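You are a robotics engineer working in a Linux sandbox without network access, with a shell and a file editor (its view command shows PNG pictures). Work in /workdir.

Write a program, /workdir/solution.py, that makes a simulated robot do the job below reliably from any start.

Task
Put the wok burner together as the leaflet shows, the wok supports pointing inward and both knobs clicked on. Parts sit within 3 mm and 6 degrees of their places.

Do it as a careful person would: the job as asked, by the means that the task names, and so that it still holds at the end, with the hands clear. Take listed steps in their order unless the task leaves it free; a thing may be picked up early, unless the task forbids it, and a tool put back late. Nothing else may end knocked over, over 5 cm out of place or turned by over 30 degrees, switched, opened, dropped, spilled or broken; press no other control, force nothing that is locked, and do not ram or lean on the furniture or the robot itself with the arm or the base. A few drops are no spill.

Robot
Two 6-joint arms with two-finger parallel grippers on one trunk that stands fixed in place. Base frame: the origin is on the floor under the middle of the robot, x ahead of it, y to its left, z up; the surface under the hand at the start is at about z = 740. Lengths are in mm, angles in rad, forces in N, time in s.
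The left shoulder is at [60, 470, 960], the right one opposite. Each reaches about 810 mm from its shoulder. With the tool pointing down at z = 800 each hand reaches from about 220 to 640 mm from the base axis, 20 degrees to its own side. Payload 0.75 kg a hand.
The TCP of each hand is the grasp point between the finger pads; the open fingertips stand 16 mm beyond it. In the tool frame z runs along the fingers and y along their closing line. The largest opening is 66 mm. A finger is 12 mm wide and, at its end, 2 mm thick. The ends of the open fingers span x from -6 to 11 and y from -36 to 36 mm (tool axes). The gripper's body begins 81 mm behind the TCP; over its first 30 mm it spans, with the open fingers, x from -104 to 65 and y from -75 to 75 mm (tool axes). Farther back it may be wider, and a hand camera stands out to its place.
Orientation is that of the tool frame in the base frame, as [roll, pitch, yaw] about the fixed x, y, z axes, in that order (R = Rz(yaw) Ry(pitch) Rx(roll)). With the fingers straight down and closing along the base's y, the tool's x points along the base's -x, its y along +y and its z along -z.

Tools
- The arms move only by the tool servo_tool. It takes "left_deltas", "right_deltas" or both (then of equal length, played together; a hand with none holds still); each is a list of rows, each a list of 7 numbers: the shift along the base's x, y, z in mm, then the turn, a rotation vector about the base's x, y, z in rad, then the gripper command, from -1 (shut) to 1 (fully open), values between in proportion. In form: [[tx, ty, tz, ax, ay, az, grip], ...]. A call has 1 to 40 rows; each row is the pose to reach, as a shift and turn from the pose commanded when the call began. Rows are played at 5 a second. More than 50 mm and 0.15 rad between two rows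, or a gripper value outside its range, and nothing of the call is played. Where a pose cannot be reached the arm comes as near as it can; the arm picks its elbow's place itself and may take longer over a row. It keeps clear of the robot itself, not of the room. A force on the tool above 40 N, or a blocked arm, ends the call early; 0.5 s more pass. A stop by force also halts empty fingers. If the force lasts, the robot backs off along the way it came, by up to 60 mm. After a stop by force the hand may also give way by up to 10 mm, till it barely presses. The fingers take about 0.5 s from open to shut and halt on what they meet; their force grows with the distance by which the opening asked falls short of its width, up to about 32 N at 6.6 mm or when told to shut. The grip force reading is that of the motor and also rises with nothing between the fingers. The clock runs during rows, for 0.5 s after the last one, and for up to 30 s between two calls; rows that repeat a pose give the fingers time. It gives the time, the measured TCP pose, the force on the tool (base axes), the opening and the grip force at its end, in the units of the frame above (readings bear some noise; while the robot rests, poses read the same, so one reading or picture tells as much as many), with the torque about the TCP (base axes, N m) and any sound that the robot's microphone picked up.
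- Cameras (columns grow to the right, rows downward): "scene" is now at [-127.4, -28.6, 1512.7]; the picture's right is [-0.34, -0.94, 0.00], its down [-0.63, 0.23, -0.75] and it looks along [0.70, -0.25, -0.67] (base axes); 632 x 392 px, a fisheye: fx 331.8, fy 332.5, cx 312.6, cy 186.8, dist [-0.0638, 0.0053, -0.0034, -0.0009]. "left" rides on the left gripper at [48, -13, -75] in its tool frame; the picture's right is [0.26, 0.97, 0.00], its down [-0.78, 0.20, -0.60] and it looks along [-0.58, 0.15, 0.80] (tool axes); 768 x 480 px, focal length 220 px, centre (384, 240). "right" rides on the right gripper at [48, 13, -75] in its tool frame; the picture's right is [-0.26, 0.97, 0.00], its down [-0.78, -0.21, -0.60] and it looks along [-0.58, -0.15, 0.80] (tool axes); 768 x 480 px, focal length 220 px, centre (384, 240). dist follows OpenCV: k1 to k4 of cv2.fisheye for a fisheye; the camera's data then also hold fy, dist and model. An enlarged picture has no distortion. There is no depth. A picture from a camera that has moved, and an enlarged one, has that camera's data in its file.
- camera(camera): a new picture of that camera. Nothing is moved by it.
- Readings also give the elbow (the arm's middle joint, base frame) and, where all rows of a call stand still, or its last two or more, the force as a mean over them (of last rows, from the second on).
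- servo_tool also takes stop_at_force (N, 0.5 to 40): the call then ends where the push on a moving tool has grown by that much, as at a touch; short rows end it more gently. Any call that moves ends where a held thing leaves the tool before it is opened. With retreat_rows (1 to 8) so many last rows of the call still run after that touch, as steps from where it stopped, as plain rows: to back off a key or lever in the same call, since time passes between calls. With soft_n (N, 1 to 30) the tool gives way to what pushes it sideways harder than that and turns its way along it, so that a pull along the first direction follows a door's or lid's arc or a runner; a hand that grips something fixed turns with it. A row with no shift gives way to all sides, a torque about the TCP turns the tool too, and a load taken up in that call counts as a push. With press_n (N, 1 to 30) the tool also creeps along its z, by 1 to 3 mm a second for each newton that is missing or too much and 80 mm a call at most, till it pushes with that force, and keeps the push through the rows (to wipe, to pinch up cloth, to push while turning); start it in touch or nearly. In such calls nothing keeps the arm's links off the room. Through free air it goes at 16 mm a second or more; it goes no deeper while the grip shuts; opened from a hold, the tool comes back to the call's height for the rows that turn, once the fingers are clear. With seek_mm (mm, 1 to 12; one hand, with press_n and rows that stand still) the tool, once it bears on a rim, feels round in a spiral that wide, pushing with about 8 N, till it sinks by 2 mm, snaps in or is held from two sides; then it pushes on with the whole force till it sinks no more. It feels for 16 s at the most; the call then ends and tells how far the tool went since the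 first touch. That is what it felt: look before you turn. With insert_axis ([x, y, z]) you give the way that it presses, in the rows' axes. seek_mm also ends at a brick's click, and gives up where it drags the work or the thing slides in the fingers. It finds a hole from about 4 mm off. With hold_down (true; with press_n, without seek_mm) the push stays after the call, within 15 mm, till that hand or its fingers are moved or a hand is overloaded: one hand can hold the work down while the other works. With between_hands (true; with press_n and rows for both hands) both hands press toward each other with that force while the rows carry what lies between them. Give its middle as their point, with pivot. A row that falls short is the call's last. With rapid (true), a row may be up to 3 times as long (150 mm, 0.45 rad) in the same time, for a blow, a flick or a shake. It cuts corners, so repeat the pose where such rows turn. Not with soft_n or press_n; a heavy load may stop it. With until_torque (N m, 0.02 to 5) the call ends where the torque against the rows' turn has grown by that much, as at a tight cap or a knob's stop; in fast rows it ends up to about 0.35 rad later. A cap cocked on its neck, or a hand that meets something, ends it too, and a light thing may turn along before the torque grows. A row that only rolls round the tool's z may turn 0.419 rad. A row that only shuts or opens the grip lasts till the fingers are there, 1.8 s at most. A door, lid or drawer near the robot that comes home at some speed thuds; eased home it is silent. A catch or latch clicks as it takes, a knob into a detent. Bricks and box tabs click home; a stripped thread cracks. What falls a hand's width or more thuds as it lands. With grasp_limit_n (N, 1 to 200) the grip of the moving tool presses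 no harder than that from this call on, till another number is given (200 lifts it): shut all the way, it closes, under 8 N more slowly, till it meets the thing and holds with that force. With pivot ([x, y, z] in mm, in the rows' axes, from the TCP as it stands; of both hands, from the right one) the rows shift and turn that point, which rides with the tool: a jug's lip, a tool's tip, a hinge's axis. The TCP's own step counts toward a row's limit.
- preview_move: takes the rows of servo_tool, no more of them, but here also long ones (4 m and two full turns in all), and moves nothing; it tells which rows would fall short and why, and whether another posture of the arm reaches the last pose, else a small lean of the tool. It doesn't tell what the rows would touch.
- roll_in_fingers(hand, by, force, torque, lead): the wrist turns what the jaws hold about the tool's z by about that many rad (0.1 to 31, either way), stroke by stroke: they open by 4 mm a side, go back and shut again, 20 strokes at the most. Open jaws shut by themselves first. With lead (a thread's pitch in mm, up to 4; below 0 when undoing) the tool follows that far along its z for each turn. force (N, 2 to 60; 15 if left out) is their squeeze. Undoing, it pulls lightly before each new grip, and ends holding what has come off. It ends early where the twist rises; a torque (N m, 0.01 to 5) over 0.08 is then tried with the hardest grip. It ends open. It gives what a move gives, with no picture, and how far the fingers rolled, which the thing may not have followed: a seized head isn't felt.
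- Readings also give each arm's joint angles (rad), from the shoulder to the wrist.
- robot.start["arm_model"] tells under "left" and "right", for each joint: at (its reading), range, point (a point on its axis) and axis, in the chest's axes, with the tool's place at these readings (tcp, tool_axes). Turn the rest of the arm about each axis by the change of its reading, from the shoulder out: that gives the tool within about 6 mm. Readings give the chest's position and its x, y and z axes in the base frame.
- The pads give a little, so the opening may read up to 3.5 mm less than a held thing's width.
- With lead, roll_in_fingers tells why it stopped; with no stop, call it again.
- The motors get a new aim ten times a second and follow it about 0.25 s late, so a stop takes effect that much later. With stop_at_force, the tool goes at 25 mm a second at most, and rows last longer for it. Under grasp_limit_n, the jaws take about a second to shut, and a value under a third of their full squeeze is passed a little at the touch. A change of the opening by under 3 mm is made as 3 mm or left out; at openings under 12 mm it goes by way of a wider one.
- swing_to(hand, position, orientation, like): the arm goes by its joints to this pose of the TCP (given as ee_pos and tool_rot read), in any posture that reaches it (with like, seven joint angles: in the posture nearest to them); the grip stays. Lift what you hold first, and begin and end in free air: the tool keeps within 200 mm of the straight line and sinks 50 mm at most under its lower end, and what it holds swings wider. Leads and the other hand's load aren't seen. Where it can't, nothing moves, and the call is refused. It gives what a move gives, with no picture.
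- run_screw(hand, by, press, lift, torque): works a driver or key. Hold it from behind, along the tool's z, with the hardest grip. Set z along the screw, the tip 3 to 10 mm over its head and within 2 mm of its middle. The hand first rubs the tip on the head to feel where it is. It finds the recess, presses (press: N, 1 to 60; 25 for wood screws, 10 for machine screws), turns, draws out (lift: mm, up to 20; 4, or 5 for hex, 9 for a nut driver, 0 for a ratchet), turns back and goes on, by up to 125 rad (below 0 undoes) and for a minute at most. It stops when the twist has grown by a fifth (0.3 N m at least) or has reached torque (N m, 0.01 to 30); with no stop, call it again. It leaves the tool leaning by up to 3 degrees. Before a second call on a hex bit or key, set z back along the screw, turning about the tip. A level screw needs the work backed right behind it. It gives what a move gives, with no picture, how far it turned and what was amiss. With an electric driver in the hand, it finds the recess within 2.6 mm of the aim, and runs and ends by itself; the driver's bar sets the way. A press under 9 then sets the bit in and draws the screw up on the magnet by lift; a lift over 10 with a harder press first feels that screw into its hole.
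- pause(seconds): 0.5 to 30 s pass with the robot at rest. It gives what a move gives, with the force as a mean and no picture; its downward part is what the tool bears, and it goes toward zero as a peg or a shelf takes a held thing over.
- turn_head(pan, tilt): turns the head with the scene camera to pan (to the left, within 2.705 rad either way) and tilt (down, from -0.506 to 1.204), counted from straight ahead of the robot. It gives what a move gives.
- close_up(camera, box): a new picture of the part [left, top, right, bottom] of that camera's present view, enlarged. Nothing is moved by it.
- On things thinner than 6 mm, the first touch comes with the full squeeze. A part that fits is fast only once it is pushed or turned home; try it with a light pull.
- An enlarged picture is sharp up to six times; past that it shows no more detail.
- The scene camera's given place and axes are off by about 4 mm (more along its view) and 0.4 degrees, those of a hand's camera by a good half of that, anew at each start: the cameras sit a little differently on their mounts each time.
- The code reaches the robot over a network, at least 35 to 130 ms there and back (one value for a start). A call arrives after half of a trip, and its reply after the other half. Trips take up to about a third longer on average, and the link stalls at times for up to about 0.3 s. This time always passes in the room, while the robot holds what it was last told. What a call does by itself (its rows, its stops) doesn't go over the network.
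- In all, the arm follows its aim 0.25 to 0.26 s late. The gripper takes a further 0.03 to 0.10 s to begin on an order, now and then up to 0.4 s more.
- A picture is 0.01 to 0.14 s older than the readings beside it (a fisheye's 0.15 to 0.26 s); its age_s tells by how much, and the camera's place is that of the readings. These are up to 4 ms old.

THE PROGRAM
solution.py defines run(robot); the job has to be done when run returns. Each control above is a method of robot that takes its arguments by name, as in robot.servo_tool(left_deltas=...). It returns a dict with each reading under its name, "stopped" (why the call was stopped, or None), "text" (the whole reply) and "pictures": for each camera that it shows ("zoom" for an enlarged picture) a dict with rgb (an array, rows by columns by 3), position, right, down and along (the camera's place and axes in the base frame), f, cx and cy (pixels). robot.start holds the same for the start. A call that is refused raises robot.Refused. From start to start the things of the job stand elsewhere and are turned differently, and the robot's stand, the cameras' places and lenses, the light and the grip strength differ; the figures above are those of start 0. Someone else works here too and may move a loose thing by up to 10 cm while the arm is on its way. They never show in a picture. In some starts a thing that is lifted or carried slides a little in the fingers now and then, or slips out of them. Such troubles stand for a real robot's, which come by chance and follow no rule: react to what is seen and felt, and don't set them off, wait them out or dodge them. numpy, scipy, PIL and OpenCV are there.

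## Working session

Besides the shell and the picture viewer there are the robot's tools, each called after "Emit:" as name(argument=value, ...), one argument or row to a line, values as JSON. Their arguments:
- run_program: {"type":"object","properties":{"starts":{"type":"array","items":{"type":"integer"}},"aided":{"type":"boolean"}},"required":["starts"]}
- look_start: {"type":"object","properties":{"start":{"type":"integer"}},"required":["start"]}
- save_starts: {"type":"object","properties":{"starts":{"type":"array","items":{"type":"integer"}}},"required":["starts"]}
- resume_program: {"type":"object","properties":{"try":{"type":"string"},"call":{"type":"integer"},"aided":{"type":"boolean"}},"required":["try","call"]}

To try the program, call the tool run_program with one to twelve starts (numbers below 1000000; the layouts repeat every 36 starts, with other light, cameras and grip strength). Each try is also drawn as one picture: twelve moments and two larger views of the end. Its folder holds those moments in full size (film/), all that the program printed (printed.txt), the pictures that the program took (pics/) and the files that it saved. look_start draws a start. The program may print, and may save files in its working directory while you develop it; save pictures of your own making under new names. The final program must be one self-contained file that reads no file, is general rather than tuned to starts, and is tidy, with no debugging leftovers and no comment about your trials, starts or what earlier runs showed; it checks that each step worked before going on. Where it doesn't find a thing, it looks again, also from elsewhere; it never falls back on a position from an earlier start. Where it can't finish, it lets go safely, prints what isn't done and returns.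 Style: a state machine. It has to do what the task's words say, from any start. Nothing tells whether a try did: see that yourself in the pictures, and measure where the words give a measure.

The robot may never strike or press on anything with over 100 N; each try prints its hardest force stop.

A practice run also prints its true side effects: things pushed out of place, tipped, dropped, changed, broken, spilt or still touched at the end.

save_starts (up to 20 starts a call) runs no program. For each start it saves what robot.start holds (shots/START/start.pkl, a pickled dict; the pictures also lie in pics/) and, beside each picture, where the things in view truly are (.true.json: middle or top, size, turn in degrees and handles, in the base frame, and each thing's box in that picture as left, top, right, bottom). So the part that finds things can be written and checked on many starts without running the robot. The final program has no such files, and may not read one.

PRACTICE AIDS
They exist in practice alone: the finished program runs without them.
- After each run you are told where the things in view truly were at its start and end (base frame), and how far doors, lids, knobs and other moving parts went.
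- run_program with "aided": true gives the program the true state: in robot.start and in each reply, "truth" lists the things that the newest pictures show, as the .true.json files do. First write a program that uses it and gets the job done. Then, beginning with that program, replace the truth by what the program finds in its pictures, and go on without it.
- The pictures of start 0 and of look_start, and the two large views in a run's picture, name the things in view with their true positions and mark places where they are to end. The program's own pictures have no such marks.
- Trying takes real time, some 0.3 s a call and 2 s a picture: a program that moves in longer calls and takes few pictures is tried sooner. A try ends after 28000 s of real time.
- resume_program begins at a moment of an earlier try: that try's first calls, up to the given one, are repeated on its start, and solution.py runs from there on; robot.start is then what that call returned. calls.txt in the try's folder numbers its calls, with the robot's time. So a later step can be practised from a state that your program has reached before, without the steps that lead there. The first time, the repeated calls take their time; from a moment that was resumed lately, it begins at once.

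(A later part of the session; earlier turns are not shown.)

Emit:
run_program(
  starts=[0,3,4,7,2,5,1],
  aided=true,
)

```text
start 0: the program crashed; ended at 110 s after 42 calls; force stops 0; side effects: none; picture: runs/019_start0/film.png
truly, at the start (base frame, mm): enamel drip pan middle [580.0, -329.0, 749.0], turned -90.0 degrees; burner head middle [332.0, 133.0, 767.0], turned 15.0 degrees; small flame cap middle [426.0, -544.0, 752.0], turned -106.0 degrees; small flame cap middle [303.0, -438.0, 752.0], turned 82.0 degrees; small flame cap middle [429.0, -325.0, 752.0], turned 56.0 degrees; small flame cap middle [345.0, -287.0, 752.0], turned 47.0 degrees; small flame cap middle [285.0, 10.0, 752.0], turned 23.0 degrees; small flame cap middle [582.0, -549.0, 752.0], turned -107.0 degrees; large flame cap middle [302.0, -364.0, 752.0], turned -17.0 degrees; wind ring middle [512.0, 157.0, 770.0], turned 174.0 degrees; wok support middle [482.0, -468.0, 757.0], turned 119.0 degrees; wok support middle [713.0, -384.0, 757.0], turned -79.0 degrees; wok support middle [700.0, 264.0, 757.0], turned -141.0 degrees; wok support middle [393.0, 356.0, 757.0], turned 103.0 degrees; red valve knob middle [358.0, 268.0, 751.0], turned -78.0 degrees; black valve knob middle [302.0, 342.0, 751.0], turned -91.0 degrees
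truly, at the end (base frame, mm): enamel drip pan middle [580.0, -329.0, 749.0], turned -90.0 degrees; burner head middle [332.0, 133.0, 767.0], turned 15.0 degrees; small flame cap middle [426.0, -544.0, 752.0], turned -106.0 degrees; small flame cap middle [303.0, -438.0, 752.0], turned 82.0 degrees; small flame cap middle [429.0, -325.0, 752.0], turned 56.0 degrees; small flame cap middle [345.0, -287.0, 752.0], turned 47.0 degrees; small flame cap middle [285.0, 10.0, 752.0], turned 23.0 degrees; small flame cap middle [582.0, -549.0, 752.0], turned -107.0 degrees; large flame cap middle [302.0, -364.0, 752.0], turned -17.0 degrees; wind ring middle [512.0, 157.0, 770.0], turned 174.0 degrees; wok support middle [480.0, -490.0, 751.0], turned 72.0 degrees; wok support middle [713.0, -384.0, 757.0], turned -79.0 degrees; wok support middle [700.0, 264.0, 757.0], turned -141.0 degrees; wok support middle [393.0, 356.0, 757.0], turned 103.0 degrees; red valve knob middle [358.0, 268.0, 751.0], turned -78.0 degrees; black valve knob middle [302.0, 342.0, 751.0], turned -91.0 degrees
Traceback (most recent call last):
  File "solution.py", line 1959, in run
    state = state()
  File "solution.py", line 1664, in choose
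    plans = [righting_plan(self.arms, part, self.scene.frame, self.relief(part)) for part in fallen[:1]]
             ~~~~~~~~~~~~~^^^^^^^^^^^^^^^^^^^^^^^^^^^^^^^^^^^^^^^^^^^^^^^^^^^^^^
  File "solution.py", line 1210, in righting_plan
    there = [odd_costs(arm, kind, shifted(places, UP * 5), relief) for arm in arms]
                                  ~~~~~~~^^^^^^^^^^^^^^^^
  File "solution.py", line 50, in shifted
    T[..., :3, 3] += shift
    ~^^^^^^^^^^^^
IndexError: too many indices for array: array is 1-dimensional, but 2 were indexed

start 3: the program crashed; ended at 100 s after 40 calls; force stops 0; side effects: none; picture: runs/019_start3/film.png
truly, at the start (base frame, mm): enamel drip pan middle [619.0, -253.0, 749.0], turned -83.0 degrees; burner head middle [412.0, 225.0, 767.0], turned -101.0 degrees; small flame cap middle [465.0, -354.0, 752.0], turned -138.0 degrees; small flame cap middle [488.0, -523.0, 752.0], turned 156.0 degrees; small flame cap middle [436.0, -254.0, 752.0], turned -112.0 degrees; small flame cap middle [365.0, -191.0, 752.0], turned -2.0 degrees; small flame cap middle [392.0, -374.0, 752.0], turned 18.0 degrees; small flame cap middle [317.0, -49.0, 752.0], turned -55.0 degrees; large flame cap middle [416.0, -488.0, 752.0], turned 150.0 degrees; wind ring middle [593.0, 213.0, 770.0], turned -102.0 degrees; wok support middle [551.0, -435.0, 757.0], turned -94.0 degrees; wok support middle [665.0, -409.0, 757.0], turned 20.0 degrees; wok support middle [395.0, 380.0, 757.0], turned -133.0 degrees; wok support middle [488.0, 381.0, 757.0], turned 107.0 degrees; red valve knob middle [388.0, 102.0, 751.0], turned -8.0 degrees; black valve knob middle [647.0, 406.0, 751.0], turned -121.0 degrees
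truly, at the end (base frame, mm): enamel drip pan middle [619.0, -253.0, 749.0], turned -83.0 degrees; burner head middle [412.0, 225.0, 767.0], turned -101.0 degrees; small flame cap middle [465.0, -354.0, 752.0], turned -138.0 degrees; small flame cap middle [488.0, -523.0, 752.0], turned 156.0 degrees; small flame cap middle [436.0, -254.0, 752.0], turned -112.0 degrees; small flame cap middle [365.0, -191.0, 752.0], turned -2.0 degrees; small flame cap middle [392.0, -374.0, 752.0], turned 18.0 degrees; small flame cap middle [317.0, -49.0, 752.0], turned -55.0 degrees; large flame cap middle [416.0, -488.0, 752.0], turned 150.0 degrees; wind ring middle [593.0, 213.0, 770.0], turned -102.0 degrees; wok support middle [551.0, -435.0, 757.0], turned -94.0 degrees; wok support middle [652.0, -472.0, 751.0], turned 27.0 degrees; wok support middle [395.0, 380.0, 757.0], turned -133.0 degrees; wok support middle [488.0, 381.0, 757.0], turned 107.0 degrees; red valve knob middle [388.0, 102.0, 751.0], turned -8.0 degrees; black valve knob middle [647.0, 406.0, 751.0], turned -121.0 degrees
Traceback (most recent call last):
  File "solution.py", line 1959, in run
    state = state()
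  File "solution.py", line 1664, in choose
    plans = [righting_plan(self.arms, part, self.scene.frame, self.relief(part)) for part in fallen[:1]]
             ~~~~~~~~~~~~~^^^^^^^^^^^^^^^^^^^^^^^^^^^^^^^^^^^^^^^^^^^^^^^^^^^^^^
  File "solution.py", line 1210, in righting_plan
    there = [odd_costs(arm, kind, shifted(places, UP * 5), relief) for arm in arms]
                                  ~~~~~~~^^^^^^^^^^^^^^^^
  File "solution.py", line 50, in shifted
    T[..., :3, 3] += shift
    ~^^^^^^^^^^^^
IndexError: too many indices for array: array is 1-dimensional, but 2 were indexed

start 4: the program ran to its end; ended at 150 s after 61 calls; force stops 0; side effects: burner red knob on the floor; picture: runs/019_start4/film.png
truly, at the start (base frame, mm): enamel drip pan middle [576.0, -464.0, 749.0], turned 2.0 degrees; burner head middle [264.0, 171.0, 767.0], turned 126.0 degrees; small flame cap middle [384.0, -299.0, 752.0], turned 114.0 degrees; small flame cap middle [293.0, -449.0, 752.0], turned -141.0 degrees; small flame cap middle [304.0, -217.0, 752.0], turned 56.0 degrees; small flame cap middle [229.0, 29.0, 752.0], turned 155.0 degrees; small flame cap middle [392.0, -218.0, 752.0], turned -38.0 degrees; small flame cap middle [495.0, -259.0, 752.0], turned 5.0 degrees; large flame cap middle [268.0, -366.0, 752.0], turned -13.0 degrees; wind ring middle [449.0, 198.0, 770.0], turned -92.0 degrees; wok support middle [412.0, -515.0, 757.0], turned 7.0 degrees; wok support middle [388.0, -421.0, 757.0], turned -59.0 degrees; wok support middle [589.0, 354.0, 757.0], turned -72.0 degrees; wok support middle [392.0, 413.0, 757.0], turned -50.0 degrees; red valve knob middle [260.0, 318.0, 751.0], turned 30.0 degrees; black valve knob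 middle [624.0, 216.0, 751.0], turned -1.0 degrees
truly, at the end (base frame, mm): enamel drip pan middle [576.0, -464.0, 749.0], turned 2.0 degrees; burner head middle [264.0, 171.0, 767.0], turned 126.0 degrees; small flame cap middle [384.0, -299.0, 752.0], turned 114.0 degrees; small flame cap middle [293.0, -449.0, 752.0], turned -141.0 degrees; small flame cap middle [304.0, -217.0, 752.0], turned 56.0 degrees; small flame cap middle [229.0, 29.0, 752.0], turned 155.0 degrees; small flame cap middle [392.0, -218.0, 752.0], turned -38.0 degrees; small flame cap middle [495.0, -259.0, 752.0], turned 5.0 degrees; large flame cap middle [268.0, -366.0, 752.0], turned -13.0 degrees; wind ring middle [449.0, 198.0, 770.0], turned -92.0 degrees; wok support middle [412.0, -515.0, 757.0], turned 7.0 degrees; wok support middle [388.0, -421.0, 757.0], turned -59.0 degrees; wok support middle [589.0, 354.0, 757.0], turned -72.0 degrees; wok support middle [392.0, 413.0, 757.0], turned -50.0 degrees; black valve knob middle [624.0, 216.0, 751.0], turned -1.0 degrees; lid side flap middle [651.0, -669.0, 991.0], turned to -0.0 degrees (shut 101.0, open 0.0)
truly, parts that move: lid side flap turns from 101 (shut) to 0 (open) degrees: -0 at the start, -0 to -0 on the way, -0 at the end
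not done: 1 x red knob
not done: 1 x black knob

start 7: the program ran to its end; ended at 355 s after 147 calls; force stops 0; side effects: none; picture: runs/019_start7/film.png
truly, at the start (base frame, mm): enamel drip pan middle [513.0, -298.0, 749.0], turned -93.0 degrees; burner head middle [331.0, 190.0, 767.0], turned -95.0 degrees; small flame cap middle [394.0, -539.0, 752.0], turned 45.0 degrees; small flame cap middle [290.0, -301.0, 752.0], turned 27.0 degrees; small flame cap middle [404.0, -476.0, 752.0], turned -40.0 degrees; small flame cap middle [384.0, -305.0, 752.0], turned -171.0 degrees; small flame cap middle [268.0, -185.0, 752.0], turned 123.0 degrees; small flame cap middle [286.0, -376.0, 752.0], turned 180.0 degrees; large flame cap middle [760.0, -344.0, 752.0], turned -114.0 degrees; wind ring middle [532.0, 151.0, 770.0], turned 91.0 degrees; wok support middle [490.0, -557.0, 757.0], turned 147.0 degrees; wok support middle [655.0, -564.0, 757.0], turned 106.0 degrees; wok support middle [698.0, 220.0, 757.0], turned -165.0 degrees; wok support middle [503.0, 363.0, 757.0], turned -128.0 degrees; red valve knob middle [316.0, 321.0, 751.0], turned 28.0 degrees; black valve knob middle [374.0, 401.0, 751.0], turned 139.0 degrees
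truly, at the end (base frame, mm): enamel drip pan middle [513.0, -298.0, 749.0], turned -93.0 degrees; burner head middle [331.0, 190.0, 767.0], turned -95.0 degrees; small flame cap middle [394.0, -539.0, 752.0], turned 45.0 degrees; small flame cap middle [290.0, -301.0, 752.0], turned 27.0 degrees; small flame cap middle [404.0, -476.0, 752.0], turned -40.0 degrees; small flame cap middle [384.0, -305.0, 752.0], turned -171.0 degrees; small flame cap middle [268.0, -185.0, 752.0], turned 123.0 degrees; small flame cap middle [286.0, -376.0, 752.0], turned 180.0 degrees; large flame cap middle [760.0, -344.0, 752.0], turned -114.0 degrees; wind ring middle [532.0, 151.0, 770.0], turned 91.0 degrees; wok support middle [490.0, -557.0, 757.0], turned 147.0 degrees; wok support middle [655.0, -564.0, 757.0], turned 106.0 degrees; wok support middle [698.0, 220.0, 757.0], turned -165.0 degrees; wok support middle [503.0, 363.0, 757.0], turned -128.0 degrees; black valve knob middle [374.0, 401.0, 751.0], turned 139.0 degrees
not done: 1 x red knob
not done: 1 x black knob

start 2: the program ran to its end; ended at 673 s after 334 calls; force stops 0; side effects: none; picture: runs/019_start2/film.png
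truly, at the start (base frame, mm): enamel drip pan middle [479.0, -377.0, 749.0], turned -108.0 degrees; burner head middle [263.0, 99.0, 767.0], turned -85.0 degrees; small flame cap middle [579.0, -102.0, 752.0], turned 74.0 degrees; small flame cap middle [314.0, -305.0, 752.0], turned 140.0 degrees; small flame cap middle [237.0, -543.0, 752.0], turned 177.0 degrees; small flame cap middle [298.0, -510.0, 752.0], turned 93.0 degrees; small flame cap middle [619.0, -454.0, 752.0], turned -169.0 degrees; large flame cap middle [288.0, -443.0, 752.0], turned 179.0 degrees; wind ring middle [441.0, 76.0, 770.0], turned -83.0 degrees; wok support middle [420.0, -548.0, 757.0], turned -108.0 degrees; wok support middle [345.0, -537.0, 757.0], turned -94.0 degrees; wok support middle [552.0, 251.0, 757.0], turned 12.0 degrees; wok support middle [351.0, 333.0, 757.0], turned 163.0 degrees; red valve knob middle [354.0, 265.0, 751.0], turned -7.0 degrees; black valve knob middle [259.0, 194.0, 751.0], turned -77.0 degrees; burner frame middle [390.0, -145.0, 785.0], turned -90.0 degrees
truly, at the end (base frame, mm): enamel drip pan middle [407.0, -145.0, 773.0], turned -58.0 degrees; burner head middle [406.0, -145.0, 794.0], turned 31.0 degrees; small flame cap middle [579.0, -102.0, 752.0], turned 74.0 degrees; small flame cap middle [447.0, -168.0, 818.0], turned -29.0 degrees; small flame cap middle [216.0, -284.0, 752.0], turned 173.0 degrees; small flame cap middle [237.0, -543.0, 752.0], turned 177.0 degrees; small flame cap middle [406.0, -100.0, 818.0], turned -62.0 degrees; small flame cap middle [366.0, -123.0, 818.0], turned -130.0 degrees; large flame cap middle [406.0, -146.0, 818.0], turned -145.0 degrees; wind ring middle [441.0, 76.0, 770.0], turned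 -83.0 degrees; wok support middle [420.0, -548.0, 757.0], turned -108.0 degrees; wok support middle [347.0, -537.0, 757.0], turned -99.0 degrees; wok support middle [552.0, 251.0, 757.0], turned 12.0 degrees; wok support middle [351.0, 333.0, 757.0], turned 163.0 degrees; red valve knob middle [354.0, 265.0, 751.0], turned -7.0 degrees; black valve knob middle [261.0, 200.0, 751.0], turned -85.0 degrees
not done: 3 x small cap

start 5: the program ran to its end; ended at 741 s after 385 calls; force stops 0; side effects: none; picture: runs/019_start5/film.png
truly, at the start (base frame, mm): enamel drip pan middle [479.0, -324.0, 749.0], turned -86.0 degrees; burner head middle [279.0, 147.0, 767.0], turned 88.0 degrees; small flame cap middle [240.0, -362.0, 752.0], turned 67.0 degrees; small flame cap middle [310.0, -479.0, 752.0], turned -134.0 degrees; small flame cap middle [282.0, -277.0, 752.0], turned -28.0 degrees; small flame cap middle [325.0, 49.0, 752.0], turned 47.0 degrees; small flame cap middle [512.0, -550.0, 752.0], turned -145.0 degrees; small flame cap middle [218.0, -174.0, 752.0], turned -127.0 degrees; large flame cap middle [387.0, -501.0, 752.0], turned -157.0 degrees; wind ring middle [496.0, 127.0, 770.0], turned -99.0 degrees; wok support middle [345.0, -398.0, 757.0], turned -79.0 degrees; wok support middle [586.0, -485.0, 757.0], turned -79.0 degrees; wok support middle [668.0, 195.0, 757.0], turned 178.0 degrees; wok support middle [479.0, 289.0, 757.0], turned 2.0 degrees; red valve knob middle [513.0, 363.0, 751.0], turned 25.0 degrees; black valve knob middle [359.0, 250.0, 751.0], turned -174.0 degrees
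truly, at the end (base frame, mm): enamel drip pan middle [406.0, -94.0, 773.0], turned -66.0 degrees; burner head middle [406.0, -96.0, 794.0], turned -32.0 degrees; small flame cap middle [240.0, -362.0, 752.0], turned 67.0 degrees; small flame cap middle [309.0, -479.0, 752.0], turned -134.0 degrees; small flame cap middle [368.0, -71.0, 818.0], turned -158.0 degrees; small flame cap middle [325.0, 49.0, 752.0], turned 47.0 degrees; small flame cap middle [445.0, -120.0, 819.0], turned -144.0 degrees; small flame cap middle [367.0, -117.0, 818.0], turned 103.0 degrees; large flame cap middle [407.0, -96.0, 818.0], turned -89.0 degrees; wind ring middle [496.0, 127.0, 770.0], turned -99.0 degrees; wok support middle [345.0, -398.0, 757.0], turned -79.0 degrees; wok support middle [586.0, -485.0, 757.0], turned -79.0 degrees; wok support middle [668.0, 195.0, 757.0], turned 178.0 degrees; wok support middle [479.0, 289.0, 757.0], turned 2.0 degrees; red valve knob middle [513.0, 363.0, 751.0], turned 25.0 degrees; black valve knob middle [359.0, 250.0, 751.0], turned -174.0 degrees
not done: 3 x small cap

start 1: the program ran to its end; ended at 895 s after 595 calls; force stops 0; side effects: none; picture: runs/019_start1/film.png
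truly, at the start (base frame, mm): enamel drip pan middle [569.0, -539.0, 749.0], turned 122.0 degrees; burner head middle [270.0, 51.0, 767.0], turned -80.0 degrees; small flame cap middle [233.0, -201.0, 752.0], turned -164.0 degrees; small flame cap middle [477.0, -319.0, 752.0], turned -128.0 degrees; small flame cap middle [394.0, -366.0, 752.0], turned 9.0 degrees; small flame cap middle [323.0, -452.0, 752.0], turned -103.0 degrees; small flame cap middle [227.0, -292.0, 752.0], turned 174.0 degrees; small flame cap middle [260.0, -457.0, 752.0], turned -176.0 degrees; large flame cap middle [311.0, -558.0, 752.0], turned -63.0 degrees; wind ring middle [478.0, 110.0, 770.0], turned 89.0 degrees; wok support middle [254.0, -529.0, 757.0], turned 88.0 degrees; wok support middle [302.0, -624.0, 757.0], turned -169.0 degrees; wok support middle [371.0, 261.0, 757.0], turned 9.0 degrees; wok support middle [599.0, 274.0, 757.0], turned 86.0 degrees; red valve knob middle [455.0, 314.0, 751.0], turned -139.0 degrees; black valve knob middle [224.0, -105.0, 751.0], turned -171.0 degrees
truly, at the end (base frame, mm): enamel drip pan middle [406.0, -144.0, 773.0], turned 156.0 degrees; burner head middle [406.0, -145.0, 794.0], turned -150.0 degrees; small flame cap middle [407.0, -191.0, 818.0], turned -114.0 degrees; small flame cap middle [366.0, -123.0, 818.0], turned -142.0 degrees; small flame cap middle [447.0, -168.0, 818.0], turned 99.0 degrees; small flame cap middle [366.0, -169.0, 818.0], turned 63.0 degrees; small flame cap middle [446.0, -122.0, 818.0], turned 154.0 degrees; small flame cap middle [406.0, -99.0, 818.0], turned 79.0 degrees; large flame cap middle [407.0, -145.0, 818.0], turned -8.0 degrees; wind ring middle [408.0, -147.0, 794.0],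 turned 15.0 degrees; wok support middle [479.0, -218.0, 827.0], turned -45.0 degrees; wok support middle [479.0, -72.0, 827.0], turned 45.0 degrees; wok support middle [333.0, -217.0, 827.0], turned -135.0 degrees; wok support middle [333.0, -73.0, 827.0], turned 135.0 degrees; red valve knob middle [282.0, -111.0, 782.0], turned -175.0 degrees; black valve knob middle [282.0, -179.0, 782.0], turned 24.0 degrees
```

```bash
cd /workdir && ls && wc -l src/* && cat build.sh && ls runs | tail -20
```

```text
__pycache__
an1.py
an10.py
an11.py
an2.py
an3.py
an4.py
an5.py
an6.py
an7.py
an8.py
an9.py
armerr.pkl
build.sh
cmp.py
dev.py
devhooks.py
ed.py
exp.py
exp2.py
exp3.py
exp4.py
exp_photo.py
fing.py
fing2.py
fitlib.py
frame0.py
frame1.py
frame2.py
head.txt
i_task_old.py
lib0.py
mont.py
obs6.pkl
parts1.py
pics
runs
shots
solution.py
src
start0
sub.py
t1.py
t10.py
t11.py
t12.py
t2.py
t2a.txt
t2b.txt
t3.txt
t4.py
t5.py
t5a.txt
t5b.txt
t6.py
t7.py
t8.py
t9.py
tr.sh
truthscene.py
v
   84 src/a_geom.py
  122 src/b_shape.py
  246 src/c_vision.py
  174 src/d_parts.py
  265 src/e_arm.py
  119 src/f_eyes.py
  241 src/g_plan.py
  166 src/h_scene.py
  547 src/i_task.py
 1964 total
#!/bin/bash
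# build.sh dev [extra files] | final
cd /workdir
if [ "$1" = final ]; then cat src/[a-y]_*.py | grep -v '# dev$' > solution.py
else shift; cat src/[a-y]_*.py devhooks.py "$@" > solution.py; fi
python3 -m py_compile solution.py && wc -l solution.py
015_start4
015_start8
016_start3
016_start4
016_start8
017_start3
017_start8
018_start1
018_start10
018_start3
018_start4
018_start5
018_start8
019_start0
019_start1
019_start2
019_start3
019_start4
019_start5
019_start7
```

```bash
cd /workdir && cat src/i_task.py
```

```text
# ---------------------------------------------------------------- the job

EASY = 4.5                                  # a plan that costs less needs no second grip
FIXED = spread(0.05, 0.05, 0.02, 0.02)
FINGERTIP = np.array([4.0, 0.0, 16.0])


def seats_of(kind, frame, head=None):
    """Where the parts of a kind belong, in order of their numbers."""
    if head is None:
        head = frame @ upright(0, 0, RAIL_TOP + 3, math.pi / 2)
    if kind is LARGE_CAP:
        return [head @ pose(UP * PIN_FOOT)]
    if kind is SMALL_CAP:
        return [head @ upright(0, 0, PIN_FOOT, k * math.pi / 3) @ pose((PIN_CIRCLE, 0, 0)) for k in range(6)]
    if kind is SUPPORT:
        return [frame @ upright(0, 0, PEG_FOOT, k * math.pi / 2) @ upright(POST, POST, 0, math.pi / 4) for k in range(4)]
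    if kind in KNOBS:
        return [frame @ pose((STEM_X, STEM_Y if kind is RED_KNOB else -STEM_Y, KNOB_FOOT))]
    return [head if kind is HEAD else frame @ pose(UP * RAIL_TOP)]


def misfit(kind, seat, T):
    """How a part at T misses its seat: aside (mm), above (mm), by tilt and by turn (rad)."""
    D = inv(seat) @ T
    turn = wrap(yaw_of(D), 2 * math.pi / kind.turns) if kind.turns else 0.0
    return norm(D[:2, 3]), D[2, 3], angle_between(D[:3, 2], UP), abs(turn)


def aligned(kind, seat, T):
    """The seat, turned as nearly like T as the part's symmetry allows."""
    yaw = yaw_of(inv(seat) @ T)
    return seat @ upright(0, 0, 0, yaw - (wrap(yaw, 2 * math.pi / kind.turns) if kind.turns else 0.0))


def turned_from(kind, A, B):
    """By what angle a part at B is turned from one at A, as far as its symmetry lets that be seen."""
    return max(misfit(kind, A, B)[2:])


class Builder:
    """The state machine: each state is a method that returns the next one."""

    def __init__(self, robot):
        self.robot = robot
        self.arms = [Arm(robot, side) for side in SIDES]
        self.cameras = {arm: HandCamera(arm) for arm in self.arms}
        self.scene = Scene(robot)
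        self.plan = None
        self.grasp = None                 # the tool's pose in the frame of the part that it holds
        self.misses = 0                   # how often the part in hand has failed to go on
        self.setbacks = 0                 # since a part last went on

    # ------------------------------------------------------------ shorthands

    @property
    def arm(self):
        return self.plan.arm

    @property
    def camera(self):
        return self.cameras[self.plan.arm]

    @property
    def part(self):
        return self.plan.part

    @property
    def kind(self):
        return self.plan.part.kind

    @property
    def held(self):
        """Where the part is that is being put on."""
        return self.part.pose if self.grasp is None else self.arm.tool @ inv(self.grasp)

    @property
    def seat(self):
        """The pose at which that part is to end."""
        return aligned(self.kind, self.seats(self.kind)[self.plan.seat], self.held)

    def seats(self, kind):
        heads = self.scene.seated(HEAD) if kind in CAPS else []
        return seats_of(kind, self.scene.frame.pose, *(head.pose for head in heads))

    def free_seats(self, kind):
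        taken = {part.seat for part in self.scene.seated(kind)}
        return {number: seat for number, seat in enumerate(self.seats(kind)) if number not in taken}

    def relief(self, without=None):
        return Relief([thing for thing in self.scene.things if thing is not without])

    def screens(self, thing, *without):
        """What may hide part of a thing."""
        return [other.body for other in (self.scene.frame, *self.scene.parts) if other not in (thing, *without)
                and norm(other.middle - thing.middle) < other.kind.radius + thing.kind.radius + 60]

    def seating_plans(self, kind, parts):
        """The best direct plan for the seat that is hardest to reach and, if that is hard, plans with a second grip."""
        seats, reliefs = self.free_seats(kind), {part: self.relief(part) for part in parts}
        direct = sorted((plan for part in parts for plan in direct_plans(self.arms, part, seats, reliefs[part])),
                        key=lambda plan: -plan.cost)
        bests = {plan.seat: plan for plan in direct}.values()
        easy = [plan for plan in bests if plan.cost < EASY]
        if easy:
            return [max(easy, key=lambda plan: plan.cost)]
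        relays = [relay_plan(self.arms, part, seats, self.scene.frame, reliefs[part]) for part in parts]
        return [*bests, *(dataclasses.replace(plan, cost=plan.cost + 2 + self.setbacks) for plan in relays)]

    # ------------------------------------------------------------ motions

    def travel(self, arm, goal):
        for other in self.arms:
            if other is not arm:
                self.park(other)
        points, carried = gripper_points(max(arm.opening, arm.gap)), None
        if self.grasp is not None and arm is self.arm:
            carried = self.part
            points = np.vstack([points, apply(inv(self.grasp), self.kind.shape.edges[::4, :3])])
        arm.follow(route(arm, goal, self.relief(carried), points), 36.0 if carried is None else 26.0)

    def park(self, arm):
        if not arm.parked:
            arm.follow(route(arm, arm.home, self.relief(), gripper_points(arm.gap)))
            arm.parked = True

    def way_out(self, tool):
        """The direction from a grip back along the surface that is gripped."""
        return unit(UP - tool[:3, 1] * tool[2, 1]) if self.kind.slant else UP

    def let_go(self):
        arm = self.arm
        arm.fingers(openings(self.kind)[1])
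        arm.bear(0.0)
        self.grasp = None
        arm.glide(shifted(arm.tool, self.way_out(arm.tool) * HOVER))

    # ------------------------------------------------------------ checks

    def pinches(self):
        """Whether the fingers are about as far apart as the part is wide."""
        return max(self.kind.width - 7, 0.7) < self.arm.gap < self.kind.width + 4

    def check_hold(self, view):
        """Measures anew how the part lies in the fingers; false if it is no longer there."""
        screens = [thing.body for thing in self.scene.things if thing.seat is not None or thing is self.scene.frame]
        grasp, quality = self.camera.measure(view, self.kind, self.grasp, screens)
        change = self.grasp @ inv(grasp)  # dev
        trace("  hold", quality, "gap", self.arm.gap, change[:3, 3], np.degrees(rotvec(change)))  # dev
        if quality > 0.4:
            self.grasp = grasp
        show("hold", view, [(self.kind.shape, self.held)] + ([t.body for t in self.scene.seated(HEAD)] if self.kind in CAPS else [self.scene.frame.body]), [self.camera.fingers] + screens)  # dev
        return self.pinches()

    def look_at_assembly(self, view, span=0.0):
        """Brings the arm's errors, and the head's pose if caps go on, up to date."""
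        camera, frame = self.camera, self.scene.frame
        held = [(self.kind.shape, self.held)]
        quality = camera.locate(view, frame, FIXED, self.screens(frame, self.part) + held, span)
        if self.kind in CAPS:
            head = self.scene.seated(HEAD)[0]
            yaws = np.arange(-28, 29, 4) * DEG if span else (0,)
            trace("  frame", quality)  # dev
            quality = camera.locate(view, head, spread(0.4, 0.2, 0.4, 4), self.screens(head, self.part, frame) + held,
                                    min(span, 3), yaws)
            for cap in self.scene.seated(LARGE_CAP) + self.scene.seated(SMALL_CAP):
                cap.pose = self.seats(cap.kind)[cap.seat]
            trace("  head", (inv(frame.pose) @ head.pose)[:3, 3], np.degrees(rotvec(inv(frame.pose) @ head.pose)))  # dev
        trace("  assembly", quality, self.arm.errors * 1e3)  # dev
        return quality

    def sight(self):
        """Looks at the held part and its seat in one picture; false if the part is gone."""
        kind = self.kind
        view = self.camera.take(np.vstack([Thing(kind, self.held).bounds(8), Thing(kind, self.seat).bounds(20)]))
        if not self.look_at_assembly(view):
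            self.look_at_assembly(self.camera.take(), 12)
        return self.check_hold(view)

    # ------------------------------------------------------------ states: finding things

    def begin(self):
        for arm in self.arms:
            arm.swing_home()
        for pan, tilt in ((-0.1, 0.88), (0.25, 0.8), (-0.45, 0.8)):
            self.robot.turn_head(pan=pan, tilt=tilt)
            if self.scene.find_frame():
                self.scene.survey()
                return self.calibrate
        return self.finish

    def calibrate(self):
        """Each hand looks at the frame from two sides, to learn how its readings err."""
        frame = self.scene.frame
        for arm, camera in self.cameras.items():
            away = frame.middle - arm.chain.shoulder
            heading, far = math.atan2(away[1], away[0]), norm(away[:2])
            for swerve in (-0.4, 0.4):
                place = arm.chain.shoulder + spin(heading, 2)[:, 0] * min(far - 90, 590)
                self.travel(arm, pose((*place[:2], TABLE + 190), tool_turn(heading + swerve, 15 * DEG)))
                if swerve < 0:
                    camera.adjust(frame.middle)
                view = camera.take()
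                camera.locate(view, frame, FIXED, self.screens(frame), 48, np.arange(-9, 10, 3) * DEG)
                quality = camera.locate(view, frame, FIXED, self.screens(frame))
                trace("calibrate", arm.side, quality, arm.errors * 1e3, (camera.mount - camera.given)[:3, 3])  # dev
                show("calibrate", view, [frame.body], [camera.fingers])  # dev
        return self.look_around

    def survey(self):
        for arm in self.arms:
            self.park(arm)
        self.scene.survey()
        return self.look_around

    def look_around(self):
        """Looks with the hands' cameras for the parts that the scene camera has not shown."""
        for (x, y), arm in itertools.product(((300, 300), (540, 380), (480, 100), (200, 80)), self.arms):
            if not any(self.scene.missing(kind) for kind in STEPS):
                break
            place = np.array([x, math.copysign(y, arm.chain.shoulder[1]), TABLE + 230])
            heading = 0.6 * math.atan2(place[1] - arm.chain.shoulder[1], x - arm.chain.shoulder[0])
            self.travel(arm, pose(place, tool_turn(heading, -5 * DEG)))
            camera = self.cameras[arm]
            view = camera.take()
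            camera.locate(view, self.scene.frame, FIXED, self.screens(self.scene.frame), 12)
            self.scene.take_stock(view, [camera.fingers])
            trace("look around", arm.side, place, [k.name for k in STEPS if self.scene.missing(k)])  # dev
            show("around", view, [thing.body for thing in self.scene.parts + [self.scene.frame]], [camera.fingers])  # dev
        return self.choose

    def take_stock(self):
        """With the hands out of the way, makes sure that nothing has been moved."""
        for arm in self.arms:
            self.park(arm)
        return self.choose if self.scene.unchanged() else self.survey

    def choose(self):
        """Plans the next step of the leaflet."""
        kind = next((kind for kind in STEPS if self.free_seats(kind)), None)
        if kind is None or self.setbacks > 8:
            return self.finish
        loose = self.scene.loose(kind)
        fallen = [part for part in loose if not part.stands]
        plans = [righting_plan(self.arms, part, self.scene.frame, self.relief(part)) for part in fallen[:1]]
        if not any(np.isfinite(plan.cost) for plan in plans):
            plans = self.seating_plans(kind, [part for part in loose if part.stands])
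        plan = min(plans, key=lambda plan: plan.cost, default=None)
        if plan is None or not np.isfinite(plan.cost):
            trace("NO PLAN", kind.name)  # dev
            self.setbacks += 3
            return self.survey
        self.plan = plan
        trace("==", kind.name, plan.arm.side, plan.part.pose[:2, 3], "seat", plan.seat, "spot", None if plan.spot is None else plan.spot[:2, 3], "lean", math.degrees(angle_between(-plan.grasp[:3, 2], UP)), "cost", plan.cost)  # dev
        return self.approach

    # ------------------------------------------------------------ states: fetching a part

    def approach(self):
        """Brings the hand over the part, and makes sure that the part lies as it was believed to."""
        arm, camera, part, kind = self.arm, self.camera, self.part, self.kind
        goal = part.pose @ self.plan.grasp
        arm.opening = openings(kind)[0]
        self.travel(arm, shifted(goal, self.way_out(goal) * HOVER))
        view, believed = camera.take(part.bounds(28)), part.pose
        looseness = spread(3, 0.2, 0.1, 5) if part.stands else spread(4, 1, 3, 10)
        if kind.tumbles and kind.heights(believed)[0] < TABLE + 5:
            screens, covariance = [camera.fingers, *self.screens(part)], spread(5, 3, 1.5, 5)
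            same = settle(view, kind, scan(view, kind.shape, [believed], 20, 2.5)[0], screens, covariance)
            other = recognise(view, kind, part.middle, 20, kind.rests, screens, covariance)
            trace("recognise", same.quality, other.quality, other.thing.pose[2, :3], turned_from(kind, believed, other.thing.pose) / DEG)  # dev
            if other.quality > max(0.55, same.quality + 0.04) and turned_from(kind, believed, other.thing.pose) > 12 * DEG:
                show("other", view, [other.thing.body], [camera.fingers])  # dev
                part.pose = other.thing.pose
                self.setbacks += 0.5
                return self.choose
        quality = camera.locate(view, part, looseness, self.screens(part), 20, (-0.12, 0, 0.12) if kind.turns else (0,), 0.5)
        trace("look", quality, (part.pose - believed)[:3, 3], (arm.tool - part.pose @ self.plan.grasp)[:3, 3], arm.errors * 1e3)  # dev
        show("look", view, [part.body], [camera.fingers])  # dev
        return self.descend if quality else self.lose_part

    def descend(self):
        """Comes down to just above the part, looks again, and goes on till the fingers are round it."""
        arm, camera, part = self.arm, self.camera, self.part
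        goal = part.pose @ self.plan.grasp
        way_out = self.way_out(goal)
        arm.glide(shifted(goal, way_out * min(part.kind.heights(part.pose)[1] + 22 - goal[2, 3], HOVER)))
        view = camera.take(part.bounds(8))
        before = part.pose  # dev
        quality = camera.locate(view, part, spread(0.3, 0.2, 0.1, 0.5) if part.stands else spread(0.5, 0.5, 1, 2), self.screens(part))
        trace("look", quality, (part.pose - before)[:3, 3], (arm.tool - part.pose @ self.plan.grasp)[:3, 3], arm.errors * 1e3)  # dev
        show("look", view, [part.body], [camera.fingers])  # dev
        if not quality:
            arm.glide(shifted(arm.tool, UP * 20))
            return self.lose_part
        goal = part.pose @ self.plan.grasp
        arm.glide(shifted(goal, way_out * 2))
        for _ in range(3):
            if norm(apply(arm.tool, PINCH) - apply(goal, PINCH)) < (1.8 if part.stands else 1.2):
                break
            arm.nudge(goal, free=True)
        trace("at grasp", (inv(goal) @ arm.tool)[:3, 3])  # dev
        return self.grip

    def grip(self):
        arm, part, kind = self.arm, self.part, self.kind
        arm.fingers(0)
        if not self.pinches():
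            return self.drop_out
        self.grasp = inv(part.pose) @ arm.tool
        self.grasp = self.grasp @ pose((0, apply(inv(self.grasp), apply(self.plan.grasp, PINCH))[1], 0))
        arm.bear(kind.weight, apply(inv(self.grasp), UP * kind.height / 2))
        self.misses, arm.heard = 0, ""
        arm.glide(shifted(arm.tool, UP * 18), 6.0)
        if self.held[2, 3] < part.pose[2, 3] + 5:
            return self.give_back
        arm.glide(shifted(arm.tool, UP * 14))
        if not self.check_hold(self.camera.take(Thing(kind, self.held).bounds(10))):
            return self.drop_out
        return self.carry if self.plan.seat is not None else self.set_down

    def give_back(self):
        """The arm cannot lift the part from here."""
        trace("GIVE BACK")  # dev
        self.arm.shunned.append(self.arm.joints)
        self.arm.nudge(shifted(self.part.pose, -UP * 2) @ self.grasp)
        self.let_go()
        self.setbacks += 1
        return self.choose

    def drop_out(self):
        """The fingers do not hold the part."""
        trace("DROP OUT gap", self.arm.gap)  # dev
        self.let_go()
        return self.lose_part

    def lose_part(self):
        """The part is not where it was believed to be."""
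        trace("LOST")  # dev
        self.scene.parts.remove(self.part)
        self.scene.fallen.add(self.kind)
        self.setbacks += 1
        return self.survey

    def put_aside(self):
        """Finds a place on the table for a part that will not go on as it is held."""
        relief, here = self.relief(self.part), self.held[:3, 3]
        options = [easiest_turn(self.arm, self.kind, spot, self.grasp, relief, 36)
                   for spot in free_spots(self.kind, self.scene.frame, relief)[::3]]
        self.plan.seat = self.plan.landing = None
        self.plan.spot = min(options, key=lambda option: option[1] + norm(option[0][:3, 3] - here) / 200)[0]
        self.setbacks += 2
        trace("PUT ASIDE", self.plan.spot[:2, 3])  # dev
        return self.set_down

    def set_down(self):
        arm, kind, spot = self.arm, self.kind, self.plan.spot
        if not kind.turns and self.plan.landing is None:
            turned, cost = easiest_turn(arm, kind, spot, self.grasp, self.relief(self.part), 72)
            spot = turned if np.isfinite(cost) else spot
        self.travel(arm, shifted(spot, UP * 25) @ self.grasp)
        if not self.check_hold(self.camera.take(Thing(kind, self.held).bounds(10))):
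            return self.drop_out
        arm.glide(shifted(spot, UP * 8) @ self.grasp, 8.0)
        arm.nudge(shifted(spot, UP * -3) @ self.grasp)
        trace("set down", (inv(spot) @ self.held)[:3, 3])  # dev
        self.part.pose = spot if self.plan.landing is None else self.plan.landing
        self.setbacks += 0.5
        self.let_go()
        return self.take_stock

    # ------------------------------------------------------------ states: putting it on

    def carry(self):
        arm, kind = self.arm, self.kind
        seat, relief = self.seats(kind)[self.plan.seat], self.relief(self.part)
        target, cost = easiest_turn(arm, kind, seat, self.grasp, relief, kind.turns or 72)
        if not np.isfinite(cost) and not self.has_slipped():
            target, cost = easiest_turn(arm, kind, seat, self.plan.grasp, relief, kind.turns or 72)
        trace("carry cost", cost)  # dev
        if not np.isfinite(cost):
            return self.put_aside
        self.travel(arm, shifted(target, UP * (kind.entry + 18)) @ self.grasp)
        view = self.camera.take()
        self.look_at_assembly(view, 12)
        show("wide", view, [self.scene.frame.body], [self.camera.fingers, (kind.shape, self.held)] + self.screens(self.scene.frame, self.part))  # dev
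        return self.line_up

    def has_slipped(self):
        """Whether the part lies in the fingers much unlike it was meant to."""
        meant = self.plan.grasp
        return norm(apply(self.grasp, PINCH) - apply(meant, PINCH)) > 6 or angle_between(self.grasp[2, :3], meant[2, :3]) > 8 * DEG

    def line_up(self):
        """Brings the part right over its seat, by eye."""
        arm, kind = self.arm, self.kind
        for _ in range(6):
            if not self.sight():
                return self.drop_out
            aside, height, tilt, turn = misfit(kind, self.seat, self.held)
            trace("line up", (inv(self.seat) @ self.held)[:3, 3], "tilt", tilt / DEG, "turn", turn / DEG)  # dev
            if self.has_slipped() and np.isinf(toil(arm, (self.seat @ self.grasp)[None], self.relief(self.part), arm.gap + 5)[0]):
                return self.put_aside
            if aside < 1.7 and height < kind.entry + 7 and max(tilt, turn) < 2 * DEG:
                break
            arm.nudge(self.seat @ pose(UP * (kind.entry + 4)) @ self.grasp, 3.0, height > kind.entry + 1)
        return self.lower

    def lower(self):
        """Lowers the part in short steps, so that it bears only lightly on whatever stops it."""
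        arm, kind, seat = self.arm, self.kind, self.seat
        spiral = 0.7 * math.sqrt(max(self.misses - 1, 0)) * spin(2.4 * self.misses, 2)[:, 0]
        floor = 2.0 if kind in KNOBS else -3.0
        height, stalls = kind.entry, 0
        while height > floor + 4.5 and stalls < 2:
            aim = max(height - (7 if height > kind.entry - 10 else 12), floor)
            arm.nudge(seat @ pose(spiral + UP * aim) @ self.grasp)
            now = misfit(kind, seat, self.held)[1]
            trace("lower", aim, (inv(seat) @ self.held)[:3, 3])  # dev
            height, stalls = min(now, height), 0 if now < height - 2.5 else stalls + 1
        if not self.sight():
            return self.drop_out
        aside, height, tilt, _ = misfit(kind, self.seat, self.held)
        trace("lowered", (inv(self.seat) @ self.held)[:3, 3], "tilt", tilt / DEG)  # dev
        if height < kind.entry - 6.5 and aside < 2.5:
            return self.true_up if kind is SMALL_CAP else self.release
        self.misses += 1
        arm.glide(shifted(arm.tool, UP * (kind.entry + 6 - height)), 4.0)
        if self.misses < 8:
            return self.line_up
        arm.shunned.append(arm.joints)
        return self.put_aside

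    def true_up(self):
        """The head turns easily on its spigot. The cap in hand serves as a handle to turn it back."""
        place = min(seats_of(SMALL_CAP, self.scene.frame.pose), key=lambda seat: norm(seat[:3, 3] - self.seat[:3, 3]))
        along = unit(np.cross(UP, place[:3, 3] - self.scene.frame.pose[:3, 3]))
        for _ in range(3):
            off = along @ (place[:3, 3] - self.seat[:3, 3])
            if abs(off) < 1.5:
                break
            self.arm.nudge(shifted(self.seat, along * (off + math.copysign(0.4, off))) @ self.grasp)
            self.sight()
            trace("true up", off, along @ (place[:3, 3] - self.seat[:3, 3]))  # dev
        return self.release

    def release(self):
        self.part.pose = self.seat
        self.plan.grasp = self.grasp
        self.let_go()
        return self.inspect

    def inspect(self):
        """Makes sure that the part sits as it should."""
        part, camera = self.part, self.camera
        self.look_at_assembly(camera.take())
        view = camera.take(part.bounds(12))
        self.look_at_assembly(view)
        part.pose, screens = self.seat, [camera.fingers, *self.screens(part)]
        log_fit("placed", view, [part.body], screens, pivot=part.middle)  # dev
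        match = fit(view, [part.body], part.middle, spread(1, 2, 1.5, 4), (4, 2.5, 1.2, 0.8), screens)
        if match.quality < 0.4:
            starts = [pose(UP * z) for z in np.arange(0, part.kind.entry + 4, 4)]
            match = search(view, [part.body], part.middle, spread(2, 2, 4, 4), starts, screens)
        part.pose = match.motion @ part.pose
        aside, height, tilt, turn = misfit(part.kind, self.seat, part.pose)
        trace("placed", match.quality, (inv(self.seat) @ part.pose)[:3, 3], np.degrees(rotvec(inv(self.seat) @ part.pose)))  # dev
        show("placed", view, [part.body], screens)  # dev
        if match.quality < 0.3:
            return self.lose_part
        if aside < 2.7 and height < 5 and max(tilt, turn) < 4 * DEG:
            return self.press if part.kind in KNOBS else self.tick_off
        trace("NOT SEATED")  # dev
        self.setbacks += 2
        return self.approach if self.setbacks < 8 else self.finish

    def press(self):
        """Pushes a knob home with the shut fingers, harder and harder till it snaps."""
        arm, top = self.arm, apply(self.seat, UP * self.kind.height)
        arm.fingers(0)
        for _ in range(3):
            arm.nudge(shifted(arm.tool, top + UP * 5 - apply(arm.tool, FINGERTIP)), 4.0, free=True)
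            arm.nudge(shifted(arm.tool, top + UP * 5 - apply(arm.tool, FINGERTIP)), free=True)
            arm.nudge(shifted(arm.tool, top - apply(arm.tool, FINGERTIP)))
            touching = arm.command
            for _ in range(10):
                if self.snapped or norm(arm.force) > 33:
                    break
                arm.push(-UP * (4 if norm(arm.force) < 25 else 2.5), top)
                trace("push", apply(arm.tool, FINGERTIP) - top, arm.force)  # dev
            arm.play([touching])
            arm.glide(shifted(arm.tool, UP * 35))
            if self.snapped:
                return self.tick_off
            self.look_at_assembly(self.camera.take())
        return self.finish

    @property
    def snapped(self):
        return "snap" in self.arm.heard or "click" in self.arm.heard

    def tick_off(self):
        self.part.seat = self.plan.seat
        self.setbacks = 0
        return self.take_stock if any(self.free_seats(kind) for kind in STEPS) else self.finish

    # ------------------------------------------------------------ states: trouble and the end

    def back_off(self):
        """After a move that was cut short: up and away, and then on with what the hand still holds."""
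        self.setbacks += 1
        if self.setbacks > 14:
            return None
        for arm in self.arms:
            if not arm.parked:
                arm.retreat()
        if self.grasp is None:
            return self.survey if self.scene.frame else self.finish
        if not self.pinches():
            return self.drop_out
        return self.carry if self.plan.seat is not None and self.setbacks < 4 else self.put_aside

    def finish(self):
        for arm in self.arms:
            self.park(arm)
        return None

    def report(self):
        for kind in STEPS:
            missing = kind.count - len(self.scene.seated(kind))
            if missing:
                print(f"not done: {missing} x {kind.name}")


def run(robot):
    builder = Builder(robot)
    state = builder.begin
    while state:
        try:
            state = state()
        except (Blocked, robot.Refused) as why:
            trace("BLOCKED", state.__name__, str(why))  # dev
            state = builder.back_off
    builder.report()
    flush_logs()  # dev
```

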